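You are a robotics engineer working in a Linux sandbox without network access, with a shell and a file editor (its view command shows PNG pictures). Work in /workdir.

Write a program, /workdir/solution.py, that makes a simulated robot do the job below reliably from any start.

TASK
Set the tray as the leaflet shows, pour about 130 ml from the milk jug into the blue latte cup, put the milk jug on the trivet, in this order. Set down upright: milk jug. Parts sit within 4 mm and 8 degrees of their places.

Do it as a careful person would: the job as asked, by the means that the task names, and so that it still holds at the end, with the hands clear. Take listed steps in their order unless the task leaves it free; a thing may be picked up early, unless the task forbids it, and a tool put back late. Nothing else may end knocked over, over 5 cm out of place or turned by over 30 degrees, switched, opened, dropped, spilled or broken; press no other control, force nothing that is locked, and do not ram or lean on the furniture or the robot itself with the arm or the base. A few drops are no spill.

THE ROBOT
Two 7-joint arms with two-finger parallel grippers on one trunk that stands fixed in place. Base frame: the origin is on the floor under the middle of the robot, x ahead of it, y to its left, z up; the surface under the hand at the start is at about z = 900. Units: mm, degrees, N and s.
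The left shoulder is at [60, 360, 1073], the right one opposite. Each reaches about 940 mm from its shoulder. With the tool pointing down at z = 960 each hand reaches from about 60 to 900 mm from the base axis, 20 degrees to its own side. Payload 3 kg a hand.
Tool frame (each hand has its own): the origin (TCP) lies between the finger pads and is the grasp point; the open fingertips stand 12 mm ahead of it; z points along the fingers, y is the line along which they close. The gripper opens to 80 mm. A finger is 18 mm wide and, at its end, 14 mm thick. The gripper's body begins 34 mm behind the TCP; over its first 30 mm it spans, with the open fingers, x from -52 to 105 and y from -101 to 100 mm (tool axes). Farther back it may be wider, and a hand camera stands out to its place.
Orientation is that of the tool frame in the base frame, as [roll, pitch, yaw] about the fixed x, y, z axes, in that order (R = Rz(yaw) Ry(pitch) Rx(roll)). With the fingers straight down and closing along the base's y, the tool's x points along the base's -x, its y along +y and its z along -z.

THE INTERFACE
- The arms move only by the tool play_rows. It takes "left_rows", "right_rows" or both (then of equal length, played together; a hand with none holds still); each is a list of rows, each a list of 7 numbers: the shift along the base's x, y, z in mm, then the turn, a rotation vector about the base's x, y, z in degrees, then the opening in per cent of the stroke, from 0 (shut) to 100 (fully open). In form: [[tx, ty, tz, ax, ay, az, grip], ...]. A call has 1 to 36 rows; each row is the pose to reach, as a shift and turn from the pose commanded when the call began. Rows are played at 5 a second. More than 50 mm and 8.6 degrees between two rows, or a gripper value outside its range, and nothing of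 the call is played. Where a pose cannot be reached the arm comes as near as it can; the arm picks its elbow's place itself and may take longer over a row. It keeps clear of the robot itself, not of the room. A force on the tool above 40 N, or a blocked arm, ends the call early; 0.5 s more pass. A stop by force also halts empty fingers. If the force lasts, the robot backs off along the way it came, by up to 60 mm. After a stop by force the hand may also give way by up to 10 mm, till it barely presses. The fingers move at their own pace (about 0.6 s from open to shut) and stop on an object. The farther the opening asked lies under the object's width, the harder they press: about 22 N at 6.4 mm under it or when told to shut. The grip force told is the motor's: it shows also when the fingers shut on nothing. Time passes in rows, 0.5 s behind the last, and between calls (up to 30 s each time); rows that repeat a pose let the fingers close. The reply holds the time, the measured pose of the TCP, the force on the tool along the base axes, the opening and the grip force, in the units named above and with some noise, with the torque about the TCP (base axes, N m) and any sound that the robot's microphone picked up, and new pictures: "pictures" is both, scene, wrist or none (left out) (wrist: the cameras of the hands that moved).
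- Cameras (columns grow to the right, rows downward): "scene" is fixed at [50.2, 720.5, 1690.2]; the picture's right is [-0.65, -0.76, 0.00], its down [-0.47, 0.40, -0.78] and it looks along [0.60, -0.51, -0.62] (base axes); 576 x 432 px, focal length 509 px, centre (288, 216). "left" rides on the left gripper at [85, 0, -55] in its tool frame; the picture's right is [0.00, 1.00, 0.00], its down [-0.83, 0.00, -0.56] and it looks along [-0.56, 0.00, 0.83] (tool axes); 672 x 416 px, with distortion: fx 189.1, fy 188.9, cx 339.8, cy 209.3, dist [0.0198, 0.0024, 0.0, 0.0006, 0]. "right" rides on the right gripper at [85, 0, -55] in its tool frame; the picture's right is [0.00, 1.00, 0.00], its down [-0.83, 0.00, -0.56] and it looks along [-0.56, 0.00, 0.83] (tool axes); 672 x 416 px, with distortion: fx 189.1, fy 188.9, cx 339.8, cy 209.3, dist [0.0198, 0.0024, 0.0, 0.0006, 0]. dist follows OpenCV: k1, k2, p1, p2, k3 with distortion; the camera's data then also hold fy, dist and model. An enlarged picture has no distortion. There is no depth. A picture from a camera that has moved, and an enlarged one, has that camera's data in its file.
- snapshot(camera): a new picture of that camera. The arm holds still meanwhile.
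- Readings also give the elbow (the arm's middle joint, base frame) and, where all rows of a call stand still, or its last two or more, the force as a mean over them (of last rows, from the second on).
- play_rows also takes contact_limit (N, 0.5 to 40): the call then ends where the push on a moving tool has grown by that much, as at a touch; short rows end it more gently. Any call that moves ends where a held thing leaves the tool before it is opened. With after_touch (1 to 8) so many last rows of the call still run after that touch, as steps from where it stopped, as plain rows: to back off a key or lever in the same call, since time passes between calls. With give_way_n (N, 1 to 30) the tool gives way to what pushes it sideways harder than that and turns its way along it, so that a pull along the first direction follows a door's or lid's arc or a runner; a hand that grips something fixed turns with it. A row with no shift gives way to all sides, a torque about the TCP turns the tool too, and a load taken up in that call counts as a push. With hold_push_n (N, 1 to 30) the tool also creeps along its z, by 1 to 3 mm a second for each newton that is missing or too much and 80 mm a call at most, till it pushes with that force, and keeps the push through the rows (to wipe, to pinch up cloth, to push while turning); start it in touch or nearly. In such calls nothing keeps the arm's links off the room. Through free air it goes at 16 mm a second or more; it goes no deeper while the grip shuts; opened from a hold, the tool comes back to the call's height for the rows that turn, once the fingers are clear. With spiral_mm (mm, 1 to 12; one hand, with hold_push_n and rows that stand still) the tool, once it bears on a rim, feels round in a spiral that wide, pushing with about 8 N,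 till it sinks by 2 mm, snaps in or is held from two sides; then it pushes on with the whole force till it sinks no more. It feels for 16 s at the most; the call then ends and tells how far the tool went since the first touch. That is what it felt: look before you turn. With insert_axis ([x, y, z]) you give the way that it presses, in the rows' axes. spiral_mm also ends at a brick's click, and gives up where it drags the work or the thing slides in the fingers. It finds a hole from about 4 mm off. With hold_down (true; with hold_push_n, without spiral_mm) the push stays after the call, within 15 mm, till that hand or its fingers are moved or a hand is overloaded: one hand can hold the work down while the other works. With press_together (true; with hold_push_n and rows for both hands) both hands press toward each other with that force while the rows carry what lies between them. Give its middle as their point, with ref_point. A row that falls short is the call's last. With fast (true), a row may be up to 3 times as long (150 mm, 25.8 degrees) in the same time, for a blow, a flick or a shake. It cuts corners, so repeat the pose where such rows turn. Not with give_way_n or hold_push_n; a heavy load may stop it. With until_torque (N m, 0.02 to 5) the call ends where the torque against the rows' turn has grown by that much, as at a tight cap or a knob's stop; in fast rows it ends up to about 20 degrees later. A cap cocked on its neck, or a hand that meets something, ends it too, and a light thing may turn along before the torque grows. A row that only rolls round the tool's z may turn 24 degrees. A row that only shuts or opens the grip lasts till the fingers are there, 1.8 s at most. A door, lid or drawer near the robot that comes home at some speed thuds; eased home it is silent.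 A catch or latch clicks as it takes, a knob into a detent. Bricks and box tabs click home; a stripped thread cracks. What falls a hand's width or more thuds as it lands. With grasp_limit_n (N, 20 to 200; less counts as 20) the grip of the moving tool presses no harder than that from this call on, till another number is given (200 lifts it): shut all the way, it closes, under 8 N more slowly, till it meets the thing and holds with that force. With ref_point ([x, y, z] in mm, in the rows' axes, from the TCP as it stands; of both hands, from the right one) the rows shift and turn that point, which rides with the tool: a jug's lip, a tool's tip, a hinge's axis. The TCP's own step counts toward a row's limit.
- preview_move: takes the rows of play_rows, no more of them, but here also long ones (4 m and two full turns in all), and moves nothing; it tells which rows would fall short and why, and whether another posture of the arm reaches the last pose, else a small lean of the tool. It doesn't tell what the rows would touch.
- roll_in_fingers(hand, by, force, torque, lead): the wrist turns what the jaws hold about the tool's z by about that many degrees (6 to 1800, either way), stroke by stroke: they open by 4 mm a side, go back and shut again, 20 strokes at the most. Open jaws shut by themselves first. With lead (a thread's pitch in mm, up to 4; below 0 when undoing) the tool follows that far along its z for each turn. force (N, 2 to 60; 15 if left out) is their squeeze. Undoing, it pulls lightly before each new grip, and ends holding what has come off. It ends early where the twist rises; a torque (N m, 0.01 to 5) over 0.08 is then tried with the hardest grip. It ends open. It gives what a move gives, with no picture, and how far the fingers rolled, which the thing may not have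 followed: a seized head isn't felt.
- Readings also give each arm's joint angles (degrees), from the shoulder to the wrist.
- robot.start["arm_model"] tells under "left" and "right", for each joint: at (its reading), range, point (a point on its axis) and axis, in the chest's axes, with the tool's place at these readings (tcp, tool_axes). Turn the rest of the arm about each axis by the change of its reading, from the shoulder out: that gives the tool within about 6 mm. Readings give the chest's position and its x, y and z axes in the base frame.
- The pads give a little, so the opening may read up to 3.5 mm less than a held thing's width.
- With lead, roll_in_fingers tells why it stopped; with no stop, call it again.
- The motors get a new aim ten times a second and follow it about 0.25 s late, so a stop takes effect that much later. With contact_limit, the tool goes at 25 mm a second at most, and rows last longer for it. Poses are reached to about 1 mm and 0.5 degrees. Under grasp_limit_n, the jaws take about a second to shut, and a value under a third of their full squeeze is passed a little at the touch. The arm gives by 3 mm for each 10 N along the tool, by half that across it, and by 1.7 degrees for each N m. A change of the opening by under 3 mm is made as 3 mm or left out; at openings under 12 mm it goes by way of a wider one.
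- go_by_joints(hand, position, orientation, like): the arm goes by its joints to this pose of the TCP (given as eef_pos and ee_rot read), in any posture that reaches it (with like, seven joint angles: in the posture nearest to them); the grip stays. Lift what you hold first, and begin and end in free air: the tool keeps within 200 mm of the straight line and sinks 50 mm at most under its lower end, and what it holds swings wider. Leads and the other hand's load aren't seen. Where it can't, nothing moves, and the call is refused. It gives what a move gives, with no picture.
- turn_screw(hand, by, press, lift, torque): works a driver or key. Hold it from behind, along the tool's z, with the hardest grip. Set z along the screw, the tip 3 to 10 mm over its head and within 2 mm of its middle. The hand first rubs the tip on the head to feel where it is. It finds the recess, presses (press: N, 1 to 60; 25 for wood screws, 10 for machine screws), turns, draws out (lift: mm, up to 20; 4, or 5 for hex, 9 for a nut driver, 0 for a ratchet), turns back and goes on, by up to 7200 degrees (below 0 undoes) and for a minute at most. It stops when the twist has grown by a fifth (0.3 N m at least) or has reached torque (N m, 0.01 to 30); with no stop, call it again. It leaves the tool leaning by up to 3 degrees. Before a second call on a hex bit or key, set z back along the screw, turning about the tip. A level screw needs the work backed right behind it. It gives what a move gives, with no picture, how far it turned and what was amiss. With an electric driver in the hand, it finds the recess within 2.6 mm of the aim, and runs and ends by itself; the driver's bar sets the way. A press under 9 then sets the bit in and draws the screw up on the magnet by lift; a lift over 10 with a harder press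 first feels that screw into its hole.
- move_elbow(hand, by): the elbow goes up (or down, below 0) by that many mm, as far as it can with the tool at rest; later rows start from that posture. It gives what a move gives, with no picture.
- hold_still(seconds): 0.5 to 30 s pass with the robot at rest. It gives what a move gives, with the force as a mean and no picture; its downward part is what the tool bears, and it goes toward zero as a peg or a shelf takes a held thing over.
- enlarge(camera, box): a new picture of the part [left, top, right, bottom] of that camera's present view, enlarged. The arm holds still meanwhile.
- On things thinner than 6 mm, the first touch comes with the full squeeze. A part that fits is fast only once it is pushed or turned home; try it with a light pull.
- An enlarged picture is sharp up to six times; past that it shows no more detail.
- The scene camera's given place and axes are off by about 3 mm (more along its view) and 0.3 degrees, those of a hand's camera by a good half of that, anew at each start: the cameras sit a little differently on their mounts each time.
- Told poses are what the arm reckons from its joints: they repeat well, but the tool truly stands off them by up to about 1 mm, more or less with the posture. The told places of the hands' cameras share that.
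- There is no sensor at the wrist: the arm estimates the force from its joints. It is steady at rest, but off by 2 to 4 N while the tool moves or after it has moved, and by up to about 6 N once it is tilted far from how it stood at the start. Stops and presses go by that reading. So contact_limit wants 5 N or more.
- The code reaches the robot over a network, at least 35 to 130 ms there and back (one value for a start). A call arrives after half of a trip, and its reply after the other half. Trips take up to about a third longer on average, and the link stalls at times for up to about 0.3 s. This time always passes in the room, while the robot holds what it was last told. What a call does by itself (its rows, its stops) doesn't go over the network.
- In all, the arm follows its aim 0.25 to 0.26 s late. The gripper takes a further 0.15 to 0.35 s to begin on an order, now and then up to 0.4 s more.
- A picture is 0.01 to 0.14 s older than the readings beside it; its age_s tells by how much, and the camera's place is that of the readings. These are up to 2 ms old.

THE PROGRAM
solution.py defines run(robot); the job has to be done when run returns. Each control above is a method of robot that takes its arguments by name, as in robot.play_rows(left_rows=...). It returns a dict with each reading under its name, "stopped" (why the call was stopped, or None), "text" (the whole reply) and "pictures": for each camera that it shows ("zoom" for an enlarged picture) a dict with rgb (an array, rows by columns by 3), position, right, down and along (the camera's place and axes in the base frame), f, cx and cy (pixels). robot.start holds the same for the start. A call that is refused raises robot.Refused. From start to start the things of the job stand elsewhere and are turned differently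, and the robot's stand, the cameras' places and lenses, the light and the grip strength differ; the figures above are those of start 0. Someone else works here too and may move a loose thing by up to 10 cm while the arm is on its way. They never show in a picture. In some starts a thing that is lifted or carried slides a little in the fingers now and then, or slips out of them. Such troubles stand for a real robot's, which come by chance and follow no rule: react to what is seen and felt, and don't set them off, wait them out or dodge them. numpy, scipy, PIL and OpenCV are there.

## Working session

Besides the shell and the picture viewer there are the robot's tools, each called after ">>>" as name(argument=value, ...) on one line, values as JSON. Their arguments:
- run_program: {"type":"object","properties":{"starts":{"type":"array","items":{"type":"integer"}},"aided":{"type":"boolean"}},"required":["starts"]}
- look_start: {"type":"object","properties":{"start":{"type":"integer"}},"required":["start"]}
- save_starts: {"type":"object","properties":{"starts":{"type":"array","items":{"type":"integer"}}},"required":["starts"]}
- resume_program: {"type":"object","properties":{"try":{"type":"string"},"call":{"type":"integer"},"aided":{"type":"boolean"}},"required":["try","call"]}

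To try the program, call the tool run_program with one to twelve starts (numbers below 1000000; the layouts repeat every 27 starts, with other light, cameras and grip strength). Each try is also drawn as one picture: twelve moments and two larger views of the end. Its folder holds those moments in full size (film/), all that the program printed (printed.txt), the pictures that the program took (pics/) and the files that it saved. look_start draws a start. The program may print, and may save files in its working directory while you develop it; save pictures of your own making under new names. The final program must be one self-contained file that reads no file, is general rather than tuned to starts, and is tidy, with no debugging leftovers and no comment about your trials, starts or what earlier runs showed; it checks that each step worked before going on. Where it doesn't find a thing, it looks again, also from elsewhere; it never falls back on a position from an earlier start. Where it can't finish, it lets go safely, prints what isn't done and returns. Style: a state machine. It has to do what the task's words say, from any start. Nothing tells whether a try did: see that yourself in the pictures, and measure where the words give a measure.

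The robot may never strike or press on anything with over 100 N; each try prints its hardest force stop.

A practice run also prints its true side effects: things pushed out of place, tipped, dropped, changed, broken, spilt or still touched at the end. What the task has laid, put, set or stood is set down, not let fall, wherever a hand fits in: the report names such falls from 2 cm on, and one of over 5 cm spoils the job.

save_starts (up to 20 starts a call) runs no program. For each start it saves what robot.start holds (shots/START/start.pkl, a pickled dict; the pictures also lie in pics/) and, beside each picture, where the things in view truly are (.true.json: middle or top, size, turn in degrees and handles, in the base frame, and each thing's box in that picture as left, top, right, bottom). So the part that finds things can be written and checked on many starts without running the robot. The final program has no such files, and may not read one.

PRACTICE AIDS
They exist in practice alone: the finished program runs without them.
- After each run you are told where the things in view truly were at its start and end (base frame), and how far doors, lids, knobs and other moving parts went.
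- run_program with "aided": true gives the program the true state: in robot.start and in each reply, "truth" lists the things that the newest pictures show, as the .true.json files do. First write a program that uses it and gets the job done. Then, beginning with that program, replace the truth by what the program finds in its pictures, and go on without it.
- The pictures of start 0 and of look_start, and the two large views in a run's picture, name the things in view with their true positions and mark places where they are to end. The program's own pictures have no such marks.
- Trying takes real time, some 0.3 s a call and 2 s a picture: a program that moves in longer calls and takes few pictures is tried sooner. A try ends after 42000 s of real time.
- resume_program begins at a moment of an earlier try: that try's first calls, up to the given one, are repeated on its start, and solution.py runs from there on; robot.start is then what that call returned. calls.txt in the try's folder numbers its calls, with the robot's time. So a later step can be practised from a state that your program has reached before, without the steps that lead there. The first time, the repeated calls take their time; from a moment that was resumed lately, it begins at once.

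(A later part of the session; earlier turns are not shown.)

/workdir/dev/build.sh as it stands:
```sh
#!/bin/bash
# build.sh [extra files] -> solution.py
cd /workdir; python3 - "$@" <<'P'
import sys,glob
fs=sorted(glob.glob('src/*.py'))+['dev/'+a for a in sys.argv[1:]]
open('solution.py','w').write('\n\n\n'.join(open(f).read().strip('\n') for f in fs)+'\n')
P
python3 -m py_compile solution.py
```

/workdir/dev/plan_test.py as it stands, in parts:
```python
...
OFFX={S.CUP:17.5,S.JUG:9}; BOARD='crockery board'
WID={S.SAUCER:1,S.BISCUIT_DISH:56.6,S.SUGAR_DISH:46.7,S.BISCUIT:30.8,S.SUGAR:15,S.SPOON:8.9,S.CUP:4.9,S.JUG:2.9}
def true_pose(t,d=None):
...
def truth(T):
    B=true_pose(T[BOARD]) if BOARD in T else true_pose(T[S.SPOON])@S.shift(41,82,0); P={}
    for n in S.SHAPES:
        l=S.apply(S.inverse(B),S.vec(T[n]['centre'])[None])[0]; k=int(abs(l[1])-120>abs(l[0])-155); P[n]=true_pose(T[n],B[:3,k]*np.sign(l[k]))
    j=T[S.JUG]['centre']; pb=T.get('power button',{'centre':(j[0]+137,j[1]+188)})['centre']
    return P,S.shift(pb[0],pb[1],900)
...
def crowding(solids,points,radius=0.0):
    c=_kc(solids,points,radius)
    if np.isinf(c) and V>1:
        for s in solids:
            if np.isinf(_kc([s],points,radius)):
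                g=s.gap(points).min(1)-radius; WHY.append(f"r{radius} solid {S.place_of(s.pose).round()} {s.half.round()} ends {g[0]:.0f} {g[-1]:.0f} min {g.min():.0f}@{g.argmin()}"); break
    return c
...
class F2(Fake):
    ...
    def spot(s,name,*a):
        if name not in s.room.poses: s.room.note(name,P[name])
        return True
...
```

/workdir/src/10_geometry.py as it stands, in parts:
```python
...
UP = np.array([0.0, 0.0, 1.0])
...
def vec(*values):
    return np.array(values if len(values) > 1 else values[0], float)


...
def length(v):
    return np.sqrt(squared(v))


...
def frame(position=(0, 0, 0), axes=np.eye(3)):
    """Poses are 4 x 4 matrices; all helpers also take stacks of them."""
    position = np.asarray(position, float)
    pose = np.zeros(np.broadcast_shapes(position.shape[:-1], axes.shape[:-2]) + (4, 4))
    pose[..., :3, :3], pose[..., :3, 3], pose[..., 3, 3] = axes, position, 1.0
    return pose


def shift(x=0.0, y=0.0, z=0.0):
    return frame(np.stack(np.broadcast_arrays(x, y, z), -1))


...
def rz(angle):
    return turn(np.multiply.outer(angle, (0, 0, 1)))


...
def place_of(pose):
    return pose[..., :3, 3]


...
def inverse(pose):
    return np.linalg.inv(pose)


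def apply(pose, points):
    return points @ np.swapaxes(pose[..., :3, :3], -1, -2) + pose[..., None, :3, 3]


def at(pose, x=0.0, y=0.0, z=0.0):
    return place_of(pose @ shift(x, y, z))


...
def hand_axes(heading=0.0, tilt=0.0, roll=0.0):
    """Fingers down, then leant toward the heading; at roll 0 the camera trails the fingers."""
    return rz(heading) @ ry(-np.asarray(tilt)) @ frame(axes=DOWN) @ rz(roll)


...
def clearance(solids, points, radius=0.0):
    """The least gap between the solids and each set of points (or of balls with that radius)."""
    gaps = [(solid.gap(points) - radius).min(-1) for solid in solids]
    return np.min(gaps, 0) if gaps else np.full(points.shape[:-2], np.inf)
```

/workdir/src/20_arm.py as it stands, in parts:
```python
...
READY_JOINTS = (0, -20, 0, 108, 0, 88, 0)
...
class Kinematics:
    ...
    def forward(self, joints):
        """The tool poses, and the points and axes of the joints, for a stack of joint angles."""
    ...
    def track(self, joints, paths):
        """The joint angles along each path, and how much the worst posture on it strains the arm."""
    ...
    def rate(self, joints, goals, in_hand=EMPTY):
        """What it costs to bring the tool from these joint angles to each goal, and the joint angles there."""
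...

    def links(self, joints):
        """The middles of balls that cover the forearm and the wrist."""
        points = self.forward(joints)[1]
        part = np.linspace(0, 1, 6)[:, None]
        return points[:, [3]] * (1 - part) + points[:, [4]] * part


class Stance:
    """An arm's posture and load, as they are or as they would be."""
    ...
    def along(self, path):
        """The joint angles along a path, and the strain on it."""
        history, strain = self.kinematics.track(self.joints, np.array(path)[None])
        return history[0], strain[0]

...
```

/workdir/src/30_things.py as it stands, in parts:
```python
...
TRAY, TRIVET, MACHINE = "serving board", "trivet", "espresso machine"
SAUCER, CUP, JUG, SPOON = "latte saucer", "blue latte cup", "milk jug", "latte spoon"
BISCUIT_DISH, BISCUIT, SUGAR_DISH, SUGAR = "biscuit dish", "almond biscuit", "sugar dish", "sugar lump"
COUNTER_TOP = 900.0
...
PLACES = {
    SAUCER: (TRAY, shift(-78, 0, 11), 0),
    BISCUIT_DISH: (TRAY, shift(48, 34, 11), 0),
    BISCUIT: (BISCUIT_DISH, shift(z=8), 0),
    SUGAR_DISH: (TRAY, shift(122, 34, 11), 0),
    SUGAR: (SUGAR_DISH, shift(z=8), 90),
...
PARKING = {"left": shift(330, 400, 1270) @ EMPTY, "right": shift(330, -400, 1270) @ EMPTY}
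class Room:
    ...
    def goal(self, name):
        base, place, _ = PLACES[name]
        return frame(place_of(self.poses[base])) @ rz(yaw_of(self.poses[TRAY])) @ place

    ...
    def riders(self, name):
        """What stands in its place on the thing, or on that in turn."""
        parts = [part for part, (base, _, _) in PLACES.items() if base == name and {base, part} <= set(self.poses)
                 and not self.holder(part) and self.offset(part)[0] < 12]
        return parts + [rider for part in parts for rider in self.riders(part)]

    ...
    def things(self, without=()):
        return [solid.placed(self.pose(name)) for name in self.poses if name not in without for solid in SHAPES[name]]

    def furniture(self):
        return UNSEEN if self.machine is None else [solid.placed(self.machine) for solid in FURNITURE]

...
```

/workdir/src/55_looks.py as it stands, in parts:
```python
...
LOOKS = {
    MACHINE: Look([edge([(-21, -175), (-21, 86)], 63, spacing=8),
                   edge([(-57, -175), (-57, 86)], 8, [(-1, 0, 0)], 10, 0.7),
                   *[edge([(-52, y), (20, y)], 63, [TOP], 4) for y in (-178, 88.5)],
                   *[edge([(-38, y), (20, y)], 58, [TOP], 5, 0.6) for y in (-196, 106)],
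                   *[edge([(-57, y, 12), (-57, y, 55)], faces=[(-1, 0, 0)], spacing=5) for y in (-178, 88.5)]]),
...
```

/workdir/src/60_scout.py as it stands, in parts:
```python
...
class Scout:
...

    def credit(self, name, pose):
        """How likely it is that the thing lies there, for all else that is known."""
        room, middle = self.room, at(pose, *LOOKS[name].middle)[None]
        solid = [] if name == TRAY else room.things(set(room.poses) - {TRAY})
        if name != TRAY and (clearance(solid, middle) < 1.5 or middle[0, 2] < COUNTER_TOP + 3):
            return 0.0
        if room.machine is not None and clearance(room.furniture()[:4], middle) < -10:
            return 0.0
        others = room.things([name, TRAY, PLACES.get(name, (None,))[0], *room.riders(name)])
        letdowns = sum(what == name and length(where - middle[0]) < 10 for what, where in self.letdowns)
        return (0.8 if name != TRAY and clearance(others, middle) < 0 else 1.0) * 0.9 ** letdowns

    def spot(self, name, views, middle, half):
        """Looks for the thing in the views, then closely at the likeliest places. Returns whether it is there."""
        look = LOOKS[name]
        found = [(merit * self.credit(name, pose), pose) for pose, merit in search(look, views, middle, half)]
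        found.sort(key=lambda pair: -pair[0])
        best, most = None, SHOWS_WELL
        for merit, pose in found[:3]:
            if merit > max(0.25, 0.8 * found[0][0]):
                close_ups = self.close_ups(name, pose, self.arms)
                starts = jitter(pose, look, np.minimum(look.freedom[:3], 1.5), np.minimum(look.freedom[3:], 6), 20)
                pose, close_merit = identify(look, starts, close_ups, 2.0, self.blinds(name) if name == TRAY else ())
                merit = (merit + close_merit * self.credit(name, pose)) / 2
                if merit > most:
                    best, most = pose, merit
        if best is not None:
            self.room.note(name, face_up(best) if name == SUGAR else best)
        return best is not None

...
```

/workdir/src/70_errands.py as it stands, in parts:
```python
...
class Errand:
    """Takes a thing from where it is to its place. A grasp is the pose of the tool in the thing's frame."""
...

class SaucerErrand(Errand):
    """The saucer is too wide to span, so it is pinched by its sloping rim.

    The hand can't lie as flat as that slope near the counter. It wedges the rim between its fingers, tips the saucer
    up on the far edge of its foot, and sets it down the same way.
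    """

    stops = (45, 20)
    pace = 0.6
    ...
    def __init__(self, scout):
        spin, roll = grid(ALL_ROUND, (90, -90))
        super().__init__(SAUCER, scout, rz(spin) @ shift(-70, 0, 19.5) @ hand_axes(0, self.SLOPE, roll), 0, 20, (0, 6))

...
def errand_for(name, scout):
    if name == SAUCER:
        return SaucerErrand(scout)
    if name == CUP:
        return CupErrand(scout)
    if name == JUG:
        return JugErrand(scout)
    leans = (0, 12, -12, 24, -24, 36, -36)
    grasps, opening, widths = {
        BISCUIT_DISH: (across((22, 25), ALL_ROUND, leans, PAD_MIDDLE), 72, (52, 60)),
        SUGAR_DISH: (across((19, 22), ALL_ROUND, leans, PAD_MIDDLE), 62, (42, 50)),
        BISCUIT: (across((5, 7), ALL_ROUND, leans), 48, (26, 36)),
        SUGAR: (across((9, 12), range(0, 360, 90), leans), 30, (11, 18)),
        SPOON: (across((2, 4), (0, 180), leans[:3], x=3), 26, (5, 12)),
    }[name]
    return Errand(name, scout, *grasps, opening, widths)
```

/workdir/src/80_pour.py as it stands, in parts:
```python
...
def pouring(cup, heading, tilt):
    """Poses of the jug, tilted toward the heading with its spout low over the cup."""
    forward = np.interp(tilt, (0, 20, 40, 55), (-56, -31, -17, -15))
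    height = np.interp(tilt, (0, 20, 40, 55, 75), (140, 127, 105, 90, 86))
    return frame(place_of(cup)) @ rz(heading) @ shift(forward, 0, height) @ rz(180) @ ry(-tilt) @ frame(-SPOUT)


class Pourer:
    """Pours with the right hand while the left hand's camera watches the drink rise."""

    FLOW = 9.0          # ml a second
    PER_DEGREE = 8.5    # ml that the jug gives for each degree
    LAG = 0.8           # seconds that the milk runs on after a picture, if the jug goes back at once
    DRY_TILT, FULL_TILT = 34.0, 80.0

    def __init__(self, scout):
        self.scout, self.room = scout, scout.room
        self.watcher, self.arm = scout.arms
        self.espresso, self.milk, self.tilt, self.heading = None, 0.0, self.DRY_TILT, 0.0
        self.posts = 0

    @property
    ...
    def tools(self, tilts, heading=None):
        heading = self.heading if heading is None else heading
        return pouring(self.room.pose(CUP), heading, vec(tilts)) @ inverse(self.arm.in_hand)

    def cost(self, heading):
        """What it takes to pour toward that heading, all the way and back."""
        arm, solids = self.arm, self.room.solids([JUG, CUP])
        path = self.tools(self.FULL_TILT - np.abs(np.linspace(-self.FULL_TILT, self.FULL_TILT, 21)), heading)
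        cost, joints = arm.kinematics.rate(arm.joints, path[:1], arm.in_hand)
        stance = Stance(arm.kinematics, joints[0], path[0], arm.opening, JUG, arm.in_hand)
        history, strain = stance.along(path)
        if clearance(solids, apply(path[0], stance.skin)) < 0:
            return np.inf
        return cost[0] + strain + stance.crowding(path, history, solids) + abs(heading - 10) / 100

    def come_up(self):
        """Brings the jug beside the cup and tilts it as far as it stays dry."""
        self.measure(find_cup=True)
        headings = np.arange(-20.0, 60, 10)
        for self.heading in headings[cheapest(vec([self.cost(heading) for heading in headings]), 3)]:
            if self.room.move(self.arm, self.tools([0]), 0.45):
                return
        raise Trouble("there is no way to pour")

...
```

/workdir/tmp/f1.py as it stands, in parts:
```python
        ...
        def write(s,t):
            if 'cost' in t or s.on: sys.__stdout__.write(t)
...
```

```bash
cd /workdir && cut -c1-170 runs/015_start0/dev.txt | awk 'NR<=48 || NR>85' | head -150
```

```text
  0    0.0 survey survey
 10    3.8   #7 spot tray True 0.65* 0.41* 0.26! 0.23! | 0.72* err [0.6 0.3 0.6] tilt 0.1/0 yaw -0.0 cpu 8.1
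 16   16.7   #11 spot cup True 0.60* 0.14! 0.04! | 0.67* err [1.1 1.1 1.6] tilt 0.2/0 yaw -0.2 cpu 2.1
 18   16.7   #13 spot jug True 0.56* 0.28! 0.27! 0.25! | 0.47* err [2.2 0.5 0.5] tilt 0.2/0 yaw -1.6 cpu 5.9
 20   16.7   machine True [905.1 176.9 899.7] [902.0, 174.0, 1192.0]
 22   16.7   #17 track tray lr True 0.70/0.70 moved 0.6 err [ 0.9 -0.1  0.3] tilt 0.2/0 yaw 0.0 
 34   34.8   #27 spot saucer True 0.75* 0.20! 0.17! 0.17! | 0.74* err [0.  0.1 1.2] tilt 0.1/0 cpu 2.8
 36   34.8   #29 spot green True 0.62* 0.24! | 0.62* err [-0.4  0.7  0.8] tilt 0.2/0 cpu 1.1
 38   34.8   #31 spot blue True 0.72* 0.12! 0.11! 0.09! | 0.81* err [-0.5 -0.4  1.5] tilt 0.6/0 cpu 1.3
 40   34.8   #33 spot spoon True 0.69* 0.36! 0.36! 0.28! | 0.67* err [ 0.3 -0.2 -0.6] tilt 0.7/0 yaw -0.3 cpu 5.4
 42   34.8   #35 spot biscuit True 0.83* 0.45! 0.40! 0.38! | 0.81* err [0.8 0.3 1.1] tilt 35.6/38 cpu 1.4
 44   34.8   #37 spot lump True 0.73* 0.54! 0.44! 0.43! | 0.71* err [-0.   0.5  1.4] tilt 1.3/0 yaw 0.2 cpu 2.6
 50   53.8   #41 spot trivet True 0.68* 0.08! | 0.65* err [-0.1  0.6  0. ] tilt 0.1/0 cpu 0.6
 50   53.8 approach saucer right o 80.0 q [-3 12  1 75  0 94 -3]
 54   62.2   #42 track saucer r True 0.75/0.75 moved 0.9 err [0.5 0.2 0.5] tilt 0.4/0 
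 56   64.1   #43 track saucer r True 0.70/0.69 moved 0.4 err [0.2 0.2 0.8] tilt 0.5/0 
 59   66.3   #44 track saucer r True 0.63/0.63 moved 0.2 err [ 0.2 -0.   0.7] tilt 0.6/0 
 59   66.3 take saucer right o 20.1 q [ -7  38   9  81  19  74 -32]
 62   70.9 SETBACK the latte saucer is not where it was
 62   70.9 recover saucer right o 7.0 q [ -6  39   9  83  19  72 -32]
 66   76.3 search saucer right o 23.9 q [ -8  38   9  78  18  77 -32]
 72   83.1   #48 spot saucer True 0.70* 0.18! 0.16! 0.16! | 0.76* err [ 0.4 -0.1  1.1] tilt 0.0/0 cpu 1.1
 72   83.1 approach saucer right o 23.9 q [-5  9  0 77  0 94 -5]
 76   91.5   #49 track saucer r True 0.77/0.77 moved 0.3 err [ 0.5 -0.1  0.8] tilt 0.4/0 
 78   93.4   #50 track saucer r True 0.73/0.73 moved 0.4 err [ 0.2 -0.4  1. ] tilt 0.3/0 
 81   95.6   #51 track saucer r True 0.66/0.66 moved 0.3 err [ 0.1 -0.6  0.9] tilt 0.3/0 
 81   95.6 take saucer right o 19.9 q [ -7  29   7  96  26  62 -22]
 84  100.0 SETBACK the latte saucer is not where it was
 84  100.0 recover saucer right o 7.8 q [ -6  30   8  97  26  59 -22]
 88  105.3 search saucer right o 23.8 q [ -7  28   7  95  25  64 -22]
 94  111.7   #55 spot saucer True 0.63* 0.16! 0.15! 0.13! | 0.76* err [0.3 0.3 1.2] tilt 0.0/0 cpu 1.2
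 94  111.7 approach saucer right o 23.8 q [-6  9  0 78  0 94 -5]
 98  120.8   #56 track saucer r True 0.75/0.75 moved 0.8 err [0.1 0.9 0.7] tilt 0.3/0 
100  122.8   #57 track saucer r True 0.72/0.72 moved 0.7 err [0.  0.4 0.2] tilt 0.3/0 
103  125.0   #58 track saucer r True 0.65/0.65 moved 0.4 err [ 0.2  0.3 -0.1] tilt 0.3/0 
103  125.0 take saucer right o 19.8 q [ 17  26  10 101 -36  59  22]
107  130.2 SETBACK the latte saucer is not where it was
107  130.2 recover saucer right o 7.2 q [ 16  28   9 101 -37  58  22]
111  135.2 search saucer right o 24.1 q [ 18  25  10 100 -35  62  22]
117  142.3   #62 spot saucer True 0.57* 0.17! 0.17! 0.16! | 0.75* err [-0.4  0.1  1.1] tilt 0.1/0 cpu 1.1
117  142.3 approach saucer right o 24.1 q [-5  8  0 78  0 93 -5]
121  150.8   #63 track saucer r True 0.74/0.74 moved 0.5 err [-0.   0.2  0.9] tilt 0.4/0 
123  152.7   #64 track saucer r True 0.69/0.69 moved 0.7 err [-0.4 -0.3  0.7] tilt 0.4/0 
126  154.9   #65 track saucer r True 0.61/0.63 moved 0.2 err [-0.6 -0.3  0.8] tilt 0.4/0 
126  154.9 take saucer right o 20.1 q [ -6  40   9  77  17  76 -35]
129  159.4 SETBACK the latte saucer is not where it was
129  159.4 recover saucer right o 7.8 q [ -6  40   9  80  18  74 -35]
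133  164.6 search saucer right o 23.8 q [ -7  40   9  74  17  80 -35]
203  251.6   #90 track biscuit r True 0.86/0.89 moved 2.0 err [-0.2  0.1 -0.2] tilt 39.4/38 held o=31.2
203  251.6 carry biscuit right o 31.2 q [ -20   10    9  126    4   41 -104]
204  258.5 set_down biscuit right o 30.4 q [16 42 14 74 23 83 53]
205  258.5   #91 track tray r True 0.78/0.78 moved 0.7 err [-0.2 -0.2 -0.9] tilt 0.2/0 yaw -0.0 
206  258.5   #92 track biscuit r True 0.82/0.84 moved 3.7 err [-0.7 -0.3  0.4] tilt 8.7/3 held o=30.4
209  262.3   #93 track tray r True 0.78/0.78 moved 0.7 err [ 0.  -0.8 -0.5] tilt 0.3/0 yaw 0.0 
210  262.3   #94 track biscuit r True 0.87/0.86 moved 0.7 err [ 0.5 -0.2  0.8] tilt 3.4/6 held o=30.4
215  269.3 check biscuit right o 40.5 q [17 43 11 68 19 86 55]
216  269.3   #95 track tray r True 0.79/0.79 moved 0.4 err [-0.1 -0.7 -0.9] tilt 0.2/0 yaw -0.0 
217  269.3   #96 track biscuit r True 0.88/0.89 moved 3.4 err [ 0.2  0.3 -3.4] tilt 6.2/0 
217  269.3   placed biscuit False [1.9 2.  0.  6.2] TRUE [0.9 2.  0.5] yaw 0.0 tilt 0
217  269.3 SETBACK the almond biscuit doesn't sit right
217  269.3 recover biscuit right o 40.5 q [17 43 11 68 19 86 55]
217  269.3 search biscuit right o 40.5 q [17 43 11 68 19 86 55]
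219  276.5 SETBACK there is no way to take the almond biscuit
219  276.5 recover biscuit
219  276.5 search biscuit
227  282.9   #102 spot biscuit True 0.72* 0.70! 0.53! 0.38! | 0.80* 0.64! err [0.4 0.4 0.7] tilt 2.9/0 cpu 1.0
231  291.9 SETBACK there is no way to take the almond biscuit
231  291.9 recover biscuit
231  291.9 search biscuit
239  298.2   #108 spot biscuit True 0.71! 0.63* 0.37! 0.36! | 0.65! 0.81* err [ -4.  -73.8 -11.9] tilt 22.8/0 cpu 0.9
243  307.2 SETBACK there is no way to take the almond biscuit
243  307.2 recover biscuit
243  307.2 search biscuit
251  313.5   #114 spot biscuit True 0.66* 0.61! 0.32! 0.22! | 0.76* 0.67! err [-0.9  0.   0.3] tilt 12.2/0 cpu 0.9
255  322.6 SETBACK there is no way to take the almond biscuit
255  322.6 recover biscuit
255  322.6 search biscuit
263  328.2   #120 spot biscuit True 0.59! 0.58* 0.46! 0.33! | 0.64! 0.82* err [0.6 0.6 0.4] tilt 3.9/0 cpu 1.0
267  336.5 SETBACK there is no way to take the almond biscuit
267  336.5 recover biscuit
267  336.5 search biscuit
267  336.5 approach blue right o 40.5 q [ -9 -49   0 131   0  98  -9]
269  341.2   #121 track blue r True 0.75/0.75 moved 1.4 err [-0.2  0.5  0.6] tilt 0.8/0 
271  343.2   #122 track blue r True 0.74/0.74 moved 0.8 err [-0.7 -0.2  0.2] tilt 1.7/0 
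273  344.8   #123 track blue r True 0.68/0.67 moved 0.6 err [-0.5 -0.2  0.7] tilt 0.3/0 
273  344.8 take blue right o 62.3 q [  8  10  13 126  -3  44 -31]
278  350.2   #124 track blue r True 0.64/0.64 moved 0.2 err [0.  0.3 0.1] tilt 1.4/0 held o=46.5
278  350.2 carry blue right o 46.5 q [  8   9  13 125  -3  46 -31]
279  352.4 set_down blue right o 46.5 q [ 16  24  14 103  -8  55 -18]
280  352.4   #125 track tray r True 0.72/0.73 moved 1.7 err [-0.3  0.7  0. ] tilt 0.3/0 yaw -0.1 
281  352.4   #126 track blue r True 0.62/0.62 moved 0.2 err [-0.3  0.5  0.7] tilt 1.5/1 held o=46.5
284  357.2   stopped: stopped in row 2 (right hand): the force on the tool changed by as much as was asked; the commanded pose now lies on the row's line, as far along as
286  360.1 check blue right o 56.6 q [ 16  22  15 104  -7  55 -18]
287  360.1   #127 track tray r True 0.76/0.76 moved 1.0 err [-0.6 -0.3 -0.1] tilt 0.3/0 yaw -0.0 
288  360.1   #128 track blue r True 0.74/0.74 moved 1.3 err [-0.4  0.2  0.5] tilt 1.6/0 
288  360.1   placed blue True [1.  0.1 0.  1.6] TRUE [-0.6 -0.6 -0.5] yaw 0.0 tilt 0
288  360.1 approach lump right o 56.6 q [ 16  22  15 104  -7  55 -18]
290  364.9   #129 track lump r True 0.74/0.73 moved 2.5 err [ 0.5 -0.4 -0.8] tilt 3.4/0 yaw -2.4 
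292  366.9   #130 track lump r True 0.82/0.82 moved 2.3 err [-0.9 -0.8  1.2] tilt 1.5/0 yaw 0.2 
295  369.0   #131 track lump r True 0.77/0.77 moved 1.8 err [-1.7 -1.3  1.6] tilt 4.0/0 yaw 0.2 
295  369.0 take lump right o 29.6 q [ -9  28   2  98  -1  54 -45]
301  375.0   #132 track lump r True 0.86/0.87 moved 2.4 err [0.3 0.5 0.2] tilt 3.6/0 yaw -1.3 held o=15.0
301  375.0 carry lump right o 15.0 q [ -9  27   3  98  -1  55 -45]
302  378.9   stopped: stopped in row 15 (right hand): the held thing left the tool; the commanded pose is now the measured one
302  378.9 SETBACK the right arm was stopped: stopped in row 15 (right hand): the held thing left the tool; the commanded pose is now the measured one
302  378.9 recover lump right o 0.0 q [ 20  20   8 108  -3  49  31]
302  378.9 search lump right o 0.0 q [ 20  20   8 108  -3  49  31]
308  385.6   #136 spot lump True 0.72* 0.41! 0.39! 0.37! | 0.71* err [0.1 1.1 1.4] tilt 0.8/0 yaw 1.5 cpu 1.6
308  385.6 approach lump right o 0.0 q [10 -6  2 96  0 90 12]
312  395.1   #137 track lump r True 0.82/0.85 moved 1.5 err [-0.1 -0.1  2.1] tilt 1.5/0 yaw 1.2 
314  397.6   #138 track lump r True 0.89/0.89 moved 1.4 err [0.8 0.4 2.2] tilt 3.6/0 yaw 0.2 
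317  399.7   #139 track lump r True 0.86/0.87 moved 1.8 err [ 0.8 -0.   1.2] tilt 8.1/0 yaw 0.3 
317  399.7 take lump right o 30.0 q [ 12  20   6 115  48  46  71]
322  405.4   #140 track lump r True 0.85/0.84 moved 2.6 err [0.1 0.6 1.8] tilt 3.5/3 yaw 0.1 held o=15.4
322  405.4 carry lump right o 15.4 q [ 16  18   5 116  40  41  77]
323  407.1 set_down lump right o 15.4 q [ 19  17   6 116  42  38  86]
324  407.1   #141 track tray r True 0.79/0.79 moved 1.0 err [-0.1 -0.6 -0.8] tilt 0.2/0 yaw -0.0 
325  407.1   #142 track lump r True 0.84/0.84 moved 0.8 err [0.5 0.8 1.6] tilt 0.1/1 yaw -0.3 held o=15.4
330  414.5 check lump right o 25.3 q [ 17  14   5 118  42  41  85]
331  414.5   #143 track tray r True 0.83/0.83 moved 0.3 err [ 0.2 -0.8 -0.8] tilt 0.2/0 yaw -0.1 
332  414.5   #144 track lump r True 0.88/0.88 moved 1.3 err [ 0.2 -0.4  1.2] tilt 3.0/0 yaw -0.5 
332  414.5   placed lump True [0.4 1.1 0.4 3. ] TRUE [ 0.  -0.   0.5] yaw -0.0 tilt 0
332  414.5 approach spoon right o 25.3 q [ 17  14   5 118  42  41  85]
334  420.1   #145 track spoon r True 0.61/0.62 moved 1.8 err [ 0.8 -1.  -2.1] tilt 0.7/0 yaw -0.1 
336  425.7   #146 track spoon r True 0.68/0.68 moved 2.4 err [-0.3  0.6 -0.7] tilt 0.6/0 yaw -0.3 
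339  427.9   #147 track spoon r True 0.68/0.69 moved 2.8 err [-0.5 -1.7  0.9] tilt 0.5/0 yaw -0.3 
339  427.9 take spoon right o 25.3 q [  6   2   4 136   0  41 -78]
345  434.1   #148 track spoon r True 0.70/0.68 moved 1.1 err [ 0.2 -0.5  1.1] tilt 0.5/0 yaw -0.2 held o=8.9
345  434.1 carry spoon right o 8.9 q [  6   1   4 135   0  44 -79]
346  437.2 set_down spoon right o 8.9 q [ 22  16  15 116  -6  48 -46]
347  437.2   #149 track tray r True 0.65/0.65 moved 1.0 err [-0.7 -0.5 -0.4] tilt 0.3/0 yaw 0.0 
348  437.2   #150 track spoon r True 0.70/0.69 moved 0.2 err [-0.6 -1.1  1.4] tilt 2.1/0 yaw -0.3 held o=8.9
352  443.5 check spoon right o 19.9 q [ 21  15  16 115  -3  52 -49]
353  443.5   #151 track tray r True 0.76/0.76 moved 0.2 err [-0.7 -0.3 -0.4] tilt 0.3/0 yaw 0.0 
354  443.5   #152 track spoon r True 0.77/0.77 moved 3.7 err [-0.7 -2.   2.2] tilt 0.4/0 yaw -0.0 
354  443.5   placed spoon True [2.6 2.6 1.1 0.4] TRUE [0.8 0.2 0. ] yaw -1.0 tilt 0
354  443.5 inspect inspection
358  450.4   #154 track tray lr True 0.72/0.72 moved 1.2 err [-0.   0.7 -0.7] tilt 0.2/0 yaw -0.0 
360  450.4   #156 track green lr True 0.70/0.70 moved 1.3 err [-0.1  1.5  0.4] tilt 0.7/0 
362  450.4   #158 track blue lr True 0.74/0.74 moved 0.6 err [-0.4  1.3  1.5] tilt 1.0/0 
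364  450.4   #160 track lump lr True 0.77/0.78 moved 0.7 err [-0.6  1.3  1.6] tilt 1.4/0 yaw 0.4 
366  450.4   #162 track spoon lr True 0.73/0.73 moved 2.3 err [-0.9  1.3  2.5] tilt 0.7/0 yaw -0.1 
366  450.4   placed green True [0.8 1.  0.  0.7] TRUE [ 0.3 -0.4  0. ] yaw 0.0 tilt 0
366  450.4   placed blue True [1.5 1.7 0.  1. ] TRUE [-0.6 -0.6 -0.5] yaw 0.0 tilt 0
366  450.4   placed lump True [0.5 0.6 0.5 1.4] TRUE [ 0.  -0.   0.5] yaw -0.0 tilt 0
366  450.4   placed spoon True [0.8 3.1 1.1 0.7] TRUE [0.8 0.2 0. ] yaw -1.0 tilt 0
366  450.4 finish None
370  464.8 end cpu 109
```

```bash
cd /workdir && export OMP_NUM_THREADS=1 OPENBLAS_NUM_THREADS=1; python3 - <<'P'
s=open('src/20_arm.py').read()
s=s.replace('''    def links(self, joints):''','''    def lower_elbow(self, joints, height):
        """The joint angles with the tool in the same pose and the elbow swung down to that height."""
        tool = self.forward(joints[None])[0]
        for _ in range(40):
            pose, points, axes = [part[0] for part in self.forward(joints[None])]
            if points[3, 2] <= height:
                break
            rates = np.concatenate([np.cross(axes, place_of(pose) - points) / 300, axes], 1)
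            swing = np.linalg.svd(rates)[0][:, -1]
            rise = swing[:3] @ np.cross(axes[:3], points[3] - points[:3])[:, 2]
            joints = self.track(joints - 5 * np.sign(rise) * swing, tool[None])[0][0, 0]
        return joints

    def links(self, joints):''')
open('src/20_arm.py','w').write(s)
P
bash dev/build.sh; cat > tmp/p2.py <<'P'
import sys; sys.path.insert(0,'dev')
from plan_test import *
g=vars(S); globals().update({k:v for k,v in g.items() if not k.startswith('__') and k not in('load','crowding')})
lay=[]
for n in range(27):
    r=F2(S,n); P,M=truth(r.T); lay.append((r,P))
for ez in(1400,1220,1150,1080):
  for hd in(-10,5,20,35):
    out=[]
    for r,P in lay:
        K=r.K['right']; q=K.track(vec(READY_JOINTS),np.array([[PARKING['right']]*4]))[0][0,-1]
        G=shift(73,0,87)@hand_axes(-90,88,180)@shift(z=-9); J=frame(place_of(P[JUG]))@rz(182); cup=P[TRAY]@shift(-78,0,19)
        c,q1=K.rate(q,(J@G)[None]); path=pouring(cup,hd,np.arange(0,76,5.))@G; c2,q2=K.rate(q1[0],path[:1],inverse(G))
        q3=K.lower_elbow(q2[0],ez); H,st=K.track(q3,path[None]); H=H[0]; el=K.forward(H)[1][:,3]
        c3=K.rate(H[0],frame(place_of(P[TRIVET]))@shift(z=8)@rz(np.arange(0,360,20.))@G,inverse(G))[0].min()
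        out.append([H[:,6].max(),H[:,5].min(),np.abs(H[:,4]).max(),H[:,3].min(),c3,st[0],*el[0],H[:,1].max(),H[:,2].max()])
    o=np.array(out); print(ez,hd,'q7 med/max %.0f %.0f'%(np.median(o[:,0]),o[:,0].max()),'q6min %.0f'%o[:,1].min(),'q5max %.0f'%o[:,2].max(),'q4min %.0f'%o[:,3].min(),'q2 %.0f q3 %.0f'%(o[:,9].max(),o[:,10].max()),'trivet cost med/max %.1f %.1f'%(np.median(o[:,4]),o[:,4].max()),'strain med %.1f inf %d'%(np.median(o[:,5]),np.isinf(o[:,5]).sum()),'elbow',o[:,6:9].min(0).round(),o[:,6:9].max(0).round())
P
python3 tmp/p2.py
```

```text
1400 -10 q7 med/max 104 121 q6min 12 q5max 168 q4min 67 q2 54 q3 63 trivet cost med/max 0.2 1.0 strain med 0.8 inf 3 elbow [ 124. -284. 1250.] [ 267. -169. 1384.]
1400 5 q7 med/max 122 136 q6min 36 q5max 141 q4min 68 q2 49 q3 40 trivet cost med/max 0.0 0.1 strain med inf inf 26 elbow [ 121. -300. 1274.] [ 273. -206. 1388.]
1400 20 q7 med/max 130 147 q6min 55 q5max 117 q4min 55 q2 55 q3 33 trivet cost med/max 0.0 0.1 strain med inf inf 27 elbow [ 138. -309. 1275.] [ 284. -229. 1384.]
1400 35 q7 med/max 137 155 q6min 71 q5max 94 q4min 24 q2 74 q3 35 trivet cost med/max 0.0 0.1 strain med inf inf 27 elbow [ 178. -313. 1248.] [ 308. -237. 1372.]
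1220 -10 q7 med/max 2 121 q6min -29 q5max 193 q4min 33 q2 92 q3 126 trivet cost med/max inf inf strain med inf inf 27 elbow [ 303. -429. 1208.] [ 356. -196. 1220.]
1220 5 q7 med/max 123 138 q6min -38 q5max 169 q4min 63 q2 104 q3 126 trivet cost med/max 0.7 0.9 strain med inf inf 27 elbow [ 334. -474. 1207.] [ 358. -250. 1220.]
1220 20 q7 med/max 136 150 q6min 15 q5max 96 q4min 56 q2 65 q3 94 trivet cost med/max 0.2 0.7 strain med inf inf 27 elbow [ 308. -521. 1210.] [ 356. -296. 1220.]
1220 35 q7 med/max 145 163 q6min 31 q5max 59 q4min 7 q2 84 q3 88 trivet cost med/max 0.1 0.2 strain med inf inf 27 elbow [ 300. -533. 1208.] [ 356. -289. 1218.]
1150 -10 q7 med/max -23 35 q6min -44 q5max 207 q4min 15 q2 113 q3 167 trivet cost med/max inf inf strain med inf inf 27 elbow [ 341. -442. 1135.] [ 379. -211. 1150.]
1150 5 q7 med/max 32 140 q6min -48 q5max 194 q4min 24 q2 104 q3 142 trivet cost med/max inf inf strain med inf inf 27 elbow [ 355. -479. 1137.] [ 379. -261. 1150.]
1150 20 q7 med/max 140 154 q6min 3 q5max 90 q4min 57 q2 78 q3 95 trivet cost med/max 0.7 inf strain med inf inf 27 elbow [ 323. -540. 1141.] [ 379. -320. 1150.]
1150 35 q7 med/max 149 161 q6min 21 q5max 47 q4min 18 q2 82 q3 90 trivet cost med/max 0.3 0.6 strain med inf inf 27 elbow [ 310. -558. 1139.] [ 379. -334. 1149.]
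1080 -10 q7 med/max -56 -33 q6min -39 q5max 273 q4min 10 q2 108 q3 101 trivet cost med/max inf inf strain med inf inf 27 elbow [ 351. -448. 1068.] [ 386. -212. 1083.]
1080 5 q7 med/max 9 147 q6min -55 q5max 222 q4min 17 q2 104 q3 144 trivet cost med/max inf inf strain med inf inf 27 elbow [ 359. -479. 1068.] [ 387. -252. 1133.]
1080 20 q7 med/max 148 159 q6min -9 q5max 72 q4min 58 q2 91 q3 97 trivet cost med/max 1.5 inf strain med inf inf 27 elbow [ 324. -543. 1073.] [ 386. -330. 1137.]
1080 35 q7 med/max 156 165 q6min 18 q5max 31 q4min 15 q2 90 q3 91 trivet cost med/max 1.0 1.1 strain med inf inf 27 elbow [ 311. -569. 1068.] [ 387. -351. 1082.]
```

```bash
cd /workdir && export OMP_NUM_THREADS=1 OPENBLAS_NUM_THREADS=1; cat > tmp/p2.py <<'P'
import sys; sys.path.insert(0,'dev')
from plan_test import *
g=vars(S); globals().update({k:v for k,v in g.items() if not k.startswith('__') and k not in('load','crowding')})
def swing(K,q,steps):
    tool=K.forward(q[None])[0]
    for _ in range(abs(steps)):
        pose,points,axes=[p[0] for p in K.forward(q[None])]
        rates=np.concatenate([np.cross(axes,place_of(pose)-points)/300,axes],1); s=np.linalg.svd(rates)[0][:,-1]
        v=s[:3]@np.cross(axes[:3],points[3]-points[:3])[:,1]
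        q=K.track(q+5*np.sign(v*steps)*s,tool[None])[0][0,0]
    return q
for n in(0,2,9,16,14):
  r=F2(S,n); P,M=truth(r.T); K=r.K['right']; q=K.track(vec(READY_JOINTS),np.array([[PARKING['right']]*4]))[0][0,-1]
  G=shift(73,0,87)@hand_axes(-90,88,180)@shift(z=-9); J=frame(place_of(P[JUG]))@rz(182); cup=P[TRAY]@shift(-78,0,19)
  c,q1=K.rate(q,(J@G)[None]); print(n,place_of(cup))
  for hd in(-10,5):
    for sw in(0,8,16):
        path=pouring(cup,hd,np.arange(0,76,5.))@G; c2,q2=K.rate(q1[0],path[:1],inverse(G))
        q3=swing(K,q2[0],sw); H,st=K.track(q3,path[None]); H=H[0]; el=K.forward(H)[1][:,3]
        print('  ',hd,sw,H[0].round().astype(int),H[-1].round().astype(int),el[0].round(),'%.1f'%st[0])
P
python3 tmp/p2.py
```

```text
0 [598.1 151.9 919. ]
   -10 0 [ 23  11  27 130 141  52  19] [ 14  13  28 116 121  50 113] [ 167. -272. 1369.] 0.9
   -10 8 [ 51  10  -1 131 142  55  23] [ 42  12  -2 116 124  54 116] [ 146. -256. 1370.] inf
   -10 16 [ 79  11 -29 131 144  58  27] [ 68  13 -30 117 126  58 119] [ 125. -239. 1369.] inf
   5 0 [ 18   9  23 134 117  65  31] [ 14  16  22 113 103  65 123] [ 169. -290. 1373.] inf
   5 8 [ 46   8  -5 134 119  68  33] [ 40  15  -7 113 108  70 124] [ 154. -274. 1374.] inf
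   5 16 [ 73  10 -33 134 121  72  35] [ 64  18 -34 114 113  76 126] [ 138. -256. 1372.] inf
2 [447.7 292.  919. ]
   -10 0 [ 38  21  35 117 168  42  -4] [ 14  23  52 108 146  31  87] [ 170. -212. 1343.] inf
   -10 8 [ 65  18   7 118 168  44   6] [ 48  15  14 110 146  38  99] [ 124. -198. 1349.] inf
   -10 16 [ 92  19 -21 118 169  45  14] [ 75  15 -15 111 147  41 105] [  83. -185. 1348.] inf
   5 0 [ 31  15  36 126 141  49  17] [ 20  18  40 112 120  45 111] [ 161. -242. 1361.] 0.8
   5 8 [ 58  12   8 127 143  53  22] [ 48  14   8 113 124  51 115] [ 128. -228. 1364.] inf
   5 16 [ 86  13 -20 128 144  56  26] [ 75  15 -20 114 126  56 119] [  99. -217. 1364.] inf
9 [534.9 137.9 919. ]
   -10 0 [ 27   3  29 140 149  54  17] [ 20   3  24 127 128  52 111] [ 124. -284. 1384.] 0.8
   -10 8 [ 55   3   0 140 149  55  18] [ 48   3  -5 127 129  53 112] [ 116. -279. 1385.] 0.8
   -10 16 [ 83   3 -28 140 149  55  19] [ 76   4 -33 128 129  55 113] [ 109. -275. 1384.] 0.9
   5 0 [ 21   1  24 144 123  66  29] [ 17   6  20 125 109  66 120] [ 122. -300. 1388.] inf
   5 8 [ 49   1  -4 144 123  66  29] [ 44   6  -9 125 110  69 121] [ 121. -299. 1388.] inf
   5 16 [ 78   1 -33 144 124  67  29] [ 72   7 -37 125 112  71 121] [ 119. -298. 1388.] inf
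16 [655. 338. 919.]
   -10 0 [ 31  45  37  83 136  27  14] [ 23  52  48  67  95  20 121] [ 267. -180. 1250.] inf
   -10 8 [ 52  38   8  86 141  36  27] [ 39  44  18  68 112  32 125] [ 213. -149. 1270.] inf
   -10 16 [ 74  40 -21  88 147  44  38] [ 57  43 -11  70 125  42 131] [ 159. -117. 1267.] inf
   5 0 [ 23  40  36  94 110  41  34] [ 26  49  32  68  87  44 136] [ 273. -215. 1274.] inf
   5 8 [ 46  34   7  95 120  52  40] [ 40  45   7  68 102  53 137] [ 224. -178. 1290.] inf
   5 16 [ 69  35 -22  97 129  61  46] [ 56  46 -18  69 116  62 140] [ 176. -142. 1287.] inf
14 [591.3 358.  919. ]
   -10 0 [ 36  42  35  87 148  29   5] [ 19  54  60  71 105  12 103] [ 244. -169. 1263.] 1.3
   -10 8 [ 58  36   6  89 150  35  20] [ 40  40  21  75 122  29 115] [ 186. -142. 1280.] inf
   -10 16 [ 81  38 -22  91 154  41  33] [ 62  38 -10  77 131  38 124] [ 129. -114. 1277.] inf
   5 0 [ 27  37  37  98 119  39  27] [ 25  44  37  77  93  38 129] [ 252. -206. 1288.] inf
   5 8 [ 50  31   8 100 127  49  35] [ 42  39  10  77 107  48 131] [ 199. -174. 1303.] inf
   5 16 [ 75  32 -21 101 134  58  41] [ 61  39 -16  78 119  58 134] [ 149. -144. 1301.] inf
```

```bash
cd /workdir && export OMP_NUM_THREADS=1 OPENBLAS_NUM_THREADS=1; python3 - <<'P'
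s=open('src/20_arm.py').read()
s=s[:s.index('    def lower_elbow')]+s[s.index('    def links(self'):]
open('src/20_arm.py','w').write(s)
s=open('src/80_pour.py').read()
s=s.replace('''    """Poses of the jug, tilted toward the heading with its spout low over the cup."""
''','''    """Poses of the jug, tilted toward the heading with its spout low over the cup.

    It swings round to that heading while it is still dry, which spares the wrist at both ends of the tilt.
    """
    heading = heading + np.interp(tilt, (0, 40), (18, 0))
''')
a=s.index('    def cost(self'); b=s.index('    def come_up')
s=s[:a]+'''    def cost(self, heading):
        """What it takes to pour toward that heading. The last degrees of the tilt may be out of reach, at a price."""
        arm, solids, tilts = self.arm, self.room.solids([JUG, CUP]), np.arange(0, 73, 4)
        path = self.tools(tilts, heading)
        cost, joints = arm.kinematics.rate(arm.joints, path[:1], arm.in_hand)
        stance = Stance(arm.kinematics, joints[0], path[0], arm.opening, JUG, arm.in_hand)
        if clearance(solids, apply(path, stance.skin)).min() < 0:
            return np.inf
        history = stance.along(path)[0]
        strain = np.minimum(arm.kinematics.strain(history), np.where(tilts > 60, 4, np.inf))
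        return cost[0] + strain.max() + strain.mean() + stance.crowding(path, history, solids)

'''+s[b:]
s=s.replace("headings = np.arange(-20.0, 60, 10)","headings = np.arange(-40.0, 30, 5)").replace("34.0, 80.0","34.0, 77.0")
open('src/80_pour.py','w').write(s)
s=open('src/70_errands.py').read()
s=s.replace("0, 20, (0, 6))","0, 20, (0, 12))")
s=s.replace('''    return Errand(name, scout, *grasps, opening, widths)''','''    return (BiscuitErrand if name == BISCUIT else Errand)(name, scout, *grasps, opening, widths)''')
s=s.replace('''class SaucerErrand(Errand):''','''class BiscuitErrand(Errand):
    """The biscuit settles in its dish by itself, and its dome tells little of its tilt."""

    leeway = (5.0, 6.0, 0.0, 25.0)


class SaucerErrand(Errand):''')
open('src/70_errands.py','w').write(s)
s=open('src/60_scout.py').read()
a=s.index('    def credit(self'); b=s.index('    def spot(self')
s=s[:a]+'''    def credit(self, name, pose):
        """How likely it is that the thing lies there, for all else that is known."""
        room, middle = self.room, at(pose, *LOOKS[name].middle)[None]
        if middle[0, 2] < COUNTER_TOP + 3 or room.machine is not None and clearance(room.furniture()[:4], middle) < -10:
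            return 0.0
        credit = 0.93 ** sum(what == name and length(where - middle[0]) < 10 for what, where in self.letdowns)
        if name in PLACES and PLACES[name][0] in room.poses and length(place_of(pose - room.goal(name))) > 12:
            others = room.things([name, *room.riders(name)])
            credit *= 0.7 if clearance(others, place_of(pose)[None] + 3 * UP) < -0.5 else 1.0
        return credit

'''+s[b:]
s=s.replace("merit = (merit + close_merit * self.credit(name, pose)) / 2","merit = (merit + 2 * close_merit * self.credit(name, pose)) / 3")
open('src/60_scout.py','w').write(s)
P
bash dev/build.sh; sed -i 's/S.SAUCER:1,/S.SAUCER:2,/' dev/plan_test.py; cat > dev/pt.sh <<'P'
cd /workdir; export OMP_NUM_THREADS=1 OPENBLAS_NUM_THREADS=1
(python3 ${1:-dev/plan_test.py} $(seq 0 13) > tmp/o1 2>&1 &  python3 ${1:-dev/plan_test.py} $(seq 14 26) > tmp/o2 2>&1; wait); cat tmp/o1 tmp/o2 | cut -c1-200 | uniq | sed 's/Done, with.*//' | paste -s -d' ' | sed 's/ calls [0-9]* relax [0-9]* t [0-9]* cpu \([0-9]*\) */\n/g; s/  */ /g' | cut -c1-330
P
bash dev/pt.sh; bash dev/build.sh y0.py
```

```text
0 r26 r0 r4 r0 r0 r0 r26 r0 r88 hd -15.0 strain 0.0
1 r26 r0 r0 l0 l0 l0 l26 l0 r88 hd -10.0 strain 0.4
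2 r26 r0 r12 l0 l0 r0 r37 r0 r88 hd -5.0 strain 0.3
3 r26 r10 r9 r30 l0 l0 r26 r0 r88 hd -5.0 strain 0.1
4 r26 r0 r0 r0 l0 l0 r26 r0 r88 hd -10.0 strain 0.7
5 l26 r12 r12 r31 l0 l0 l26 l0 r88 hd -10.0 strain 0.5
6 r26 l0 r0 r28 r0 r0 r37 r0 r88 hd -15.0 strain 0.1
7 r26 r0 r6 r0 r0 r0 r26 r0 r88 hd -15.0 strain 0.0
8 r26 r0 r0 r0 r15 r0 l37 l0 r88 hd -15.0 strain 0.2
9 r26 r0 r0 r0 r0 r0 r26 r0 r88 hd -15.0 strain 0.2
10 r26 r4 r0 r36 l0 r0 l37 l0 r88 hd -15.0 strain 0.2
11 r26 r0 r1 r9 r0 l0 r37 r0 r88 hd -10.0 strain 0.2
12 r26 r0 r0 r0 r0 r0 l16 l0 r88 hd -10.0 strain 0.4
13 r17 r9 r0 r0 l0 r0 l37 r0 r88 hd 5.0 strain inf
14 r26 r12 r12 r5 l0 l0 l37 l0 r88 hd -10.0 strain 0.6
15 r26 r22 r12 r0 r0 r0 r26 r0 r88 hd -15.0 strain 0.2
16 l26 r8 l12 l0 l12 r0 l26 l0 r88 hd -15.0 strain 0.9
17 r26 r0 l6 r0 r0 l0 l37 l0 r88 hd -15.0 strain 0.2
18 r26 r0 r0 l0 r0 l0 l37 r0 r88 hd 15.0 strain inf
19 r26 r0 r0 l0 r16 l0 r37 r0 r88 hd -10.0 strain 0.2
20 r26 r0 r6 r0 r0 l0 l37 l0 r88 hd -15.0 strain 0.1
21 l26 r0 r2 r44 r0 r0 l26 r0 r88 hd 5.0 strain inf
22 r26 l0 r0 r0 l0 l0 r37 r0 r88 hd -5.0 strain 0.1
23 r26 r0 r0 r0 r0 l0 l37 l0 r88 hd -15.0 strain 0.2
24 r26 r0 r0 r0 l0 l0 r26 r0 r88 hd -10.0 strain 0.6
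25 r26 r19 r0 r0 r0 l0 l37 r0 r88 hd 5.0 strain inf
26 r26 r0 r0 l40 l0 l0 l37 l0 r88 hd -10.0 strain 0.3
```

>>> run_program(starts=[0], aided=true)

```text
start 0: the program ran to its end; ended at 421 s after 347 calls; force stops 0; side effects: none; picture: runs/016_start0/film.png
truly, at the start (base frame, mm): serving board middle [594.0, 74.0, 908.0], turned -93.0 degrees; latte saucer middle [707.0, -218.0, 920.0], turned 81.0 degrees; blue latte cup middle [776.0, 134.0, 932.0], turned 110.0 degrees; biscuit dish middle [632.0, -361.0, 921.0], turned 99.0 degrees; sugar dish middle [577.0, -161.0, 919.0], turned -8.0 degrees; almond biscuit middle [615.0, -464.0, 916.0], turned -100.0 degrees; sugar lump middle [725.0, -440.0, 918.0], turned -141.0 degrees; latte spoon middle [553.0, -261.0, 923.0], turned -90.0 degrees; milk jug middle [765.0, -13.0, 955.0], turned -118.0 degrees; trivet middle [898.0, -185.0, 904.0], turned -176.0 degrees; crockery board middle [635.0, -302.0, 909.0], turned -90.0 degrees; power button middle [902.0, 174.0, 1192.0], slid to -0.0 (shut 0.0, open 2.0); dose dial middle [893.0, 131.0, 1176.0], turned to 60.0 degrees (shut 0.0, open 60.0); grind button middle [896.0, 174.0, 1168.0], slid to -0.0 (shut 0.0, open 2.0)
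truly, at the end (base frame, mm): serving board middle [594.0, 74.0, 908.0], turned -93.0 degrees; latte saucer middle [598.0, 152.0, 921.0], turned 71.0 degrees; blue latte cup middle [607.0, 167.0, 951.0], turned 61.0 degrees; biscuit dish middle [625.0, 24.0, 922.0], turned 117.0 degrees; sugar dish middle [622.0, -50.0, 920.0], turned -15.0 degrees; almond biscuit middle [625.0, 25.0, 929.0], turned -75.0 degrees; sugar lump middle [622.0, -51.0, 927.0], turned -93.0 degrees; latte spoon middle [539.0, -2.0, 915.0], turned -95.0 degrees; milk jug middle [884.0, -182.0, 963.0], turned 154.0 degrees; trivet middle [898.0, -185.0, 904.0], turned -176.0 degrees
truly, parts that move: power button slides from 0 (shut) to 2 (open) mm: -0 at the start, -0 to -0 on the way, -0 at the end; dose dial turns from 0 (shut) to 60 (open) degrees: 60 at the start, 60 to 60 on the way, 60 at the end; grind button slides from 0 (shut) to 2 (open) mm: -0 at the start, -0 to -0 on the way, -0 at the end; two-cup button slides from 0 (shut) to 2 (open) mm: -0 at the start, -0 to -0 on the way, -0 at the end; one-cup button slides from 0 (shut) to 2 (open) mm: -0 at the start, -0 to -0 on the way, -0 at the end; steam wand turns from 0 (shut) to 45 (open) degrees: -0 at the start, -0 to -0 on the way, -0 at the end; program button slides from 0 (shut) to 2 (open) mm: -0 at the start, -0 to -0 on the way, -0 at the end; top coffee cabinet drawer slides from 0 (shut) to 475 (open) mm: 0 at the start, 0 to 0 on the way, 0 at the end
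Done, with 130 ml of milk.
```

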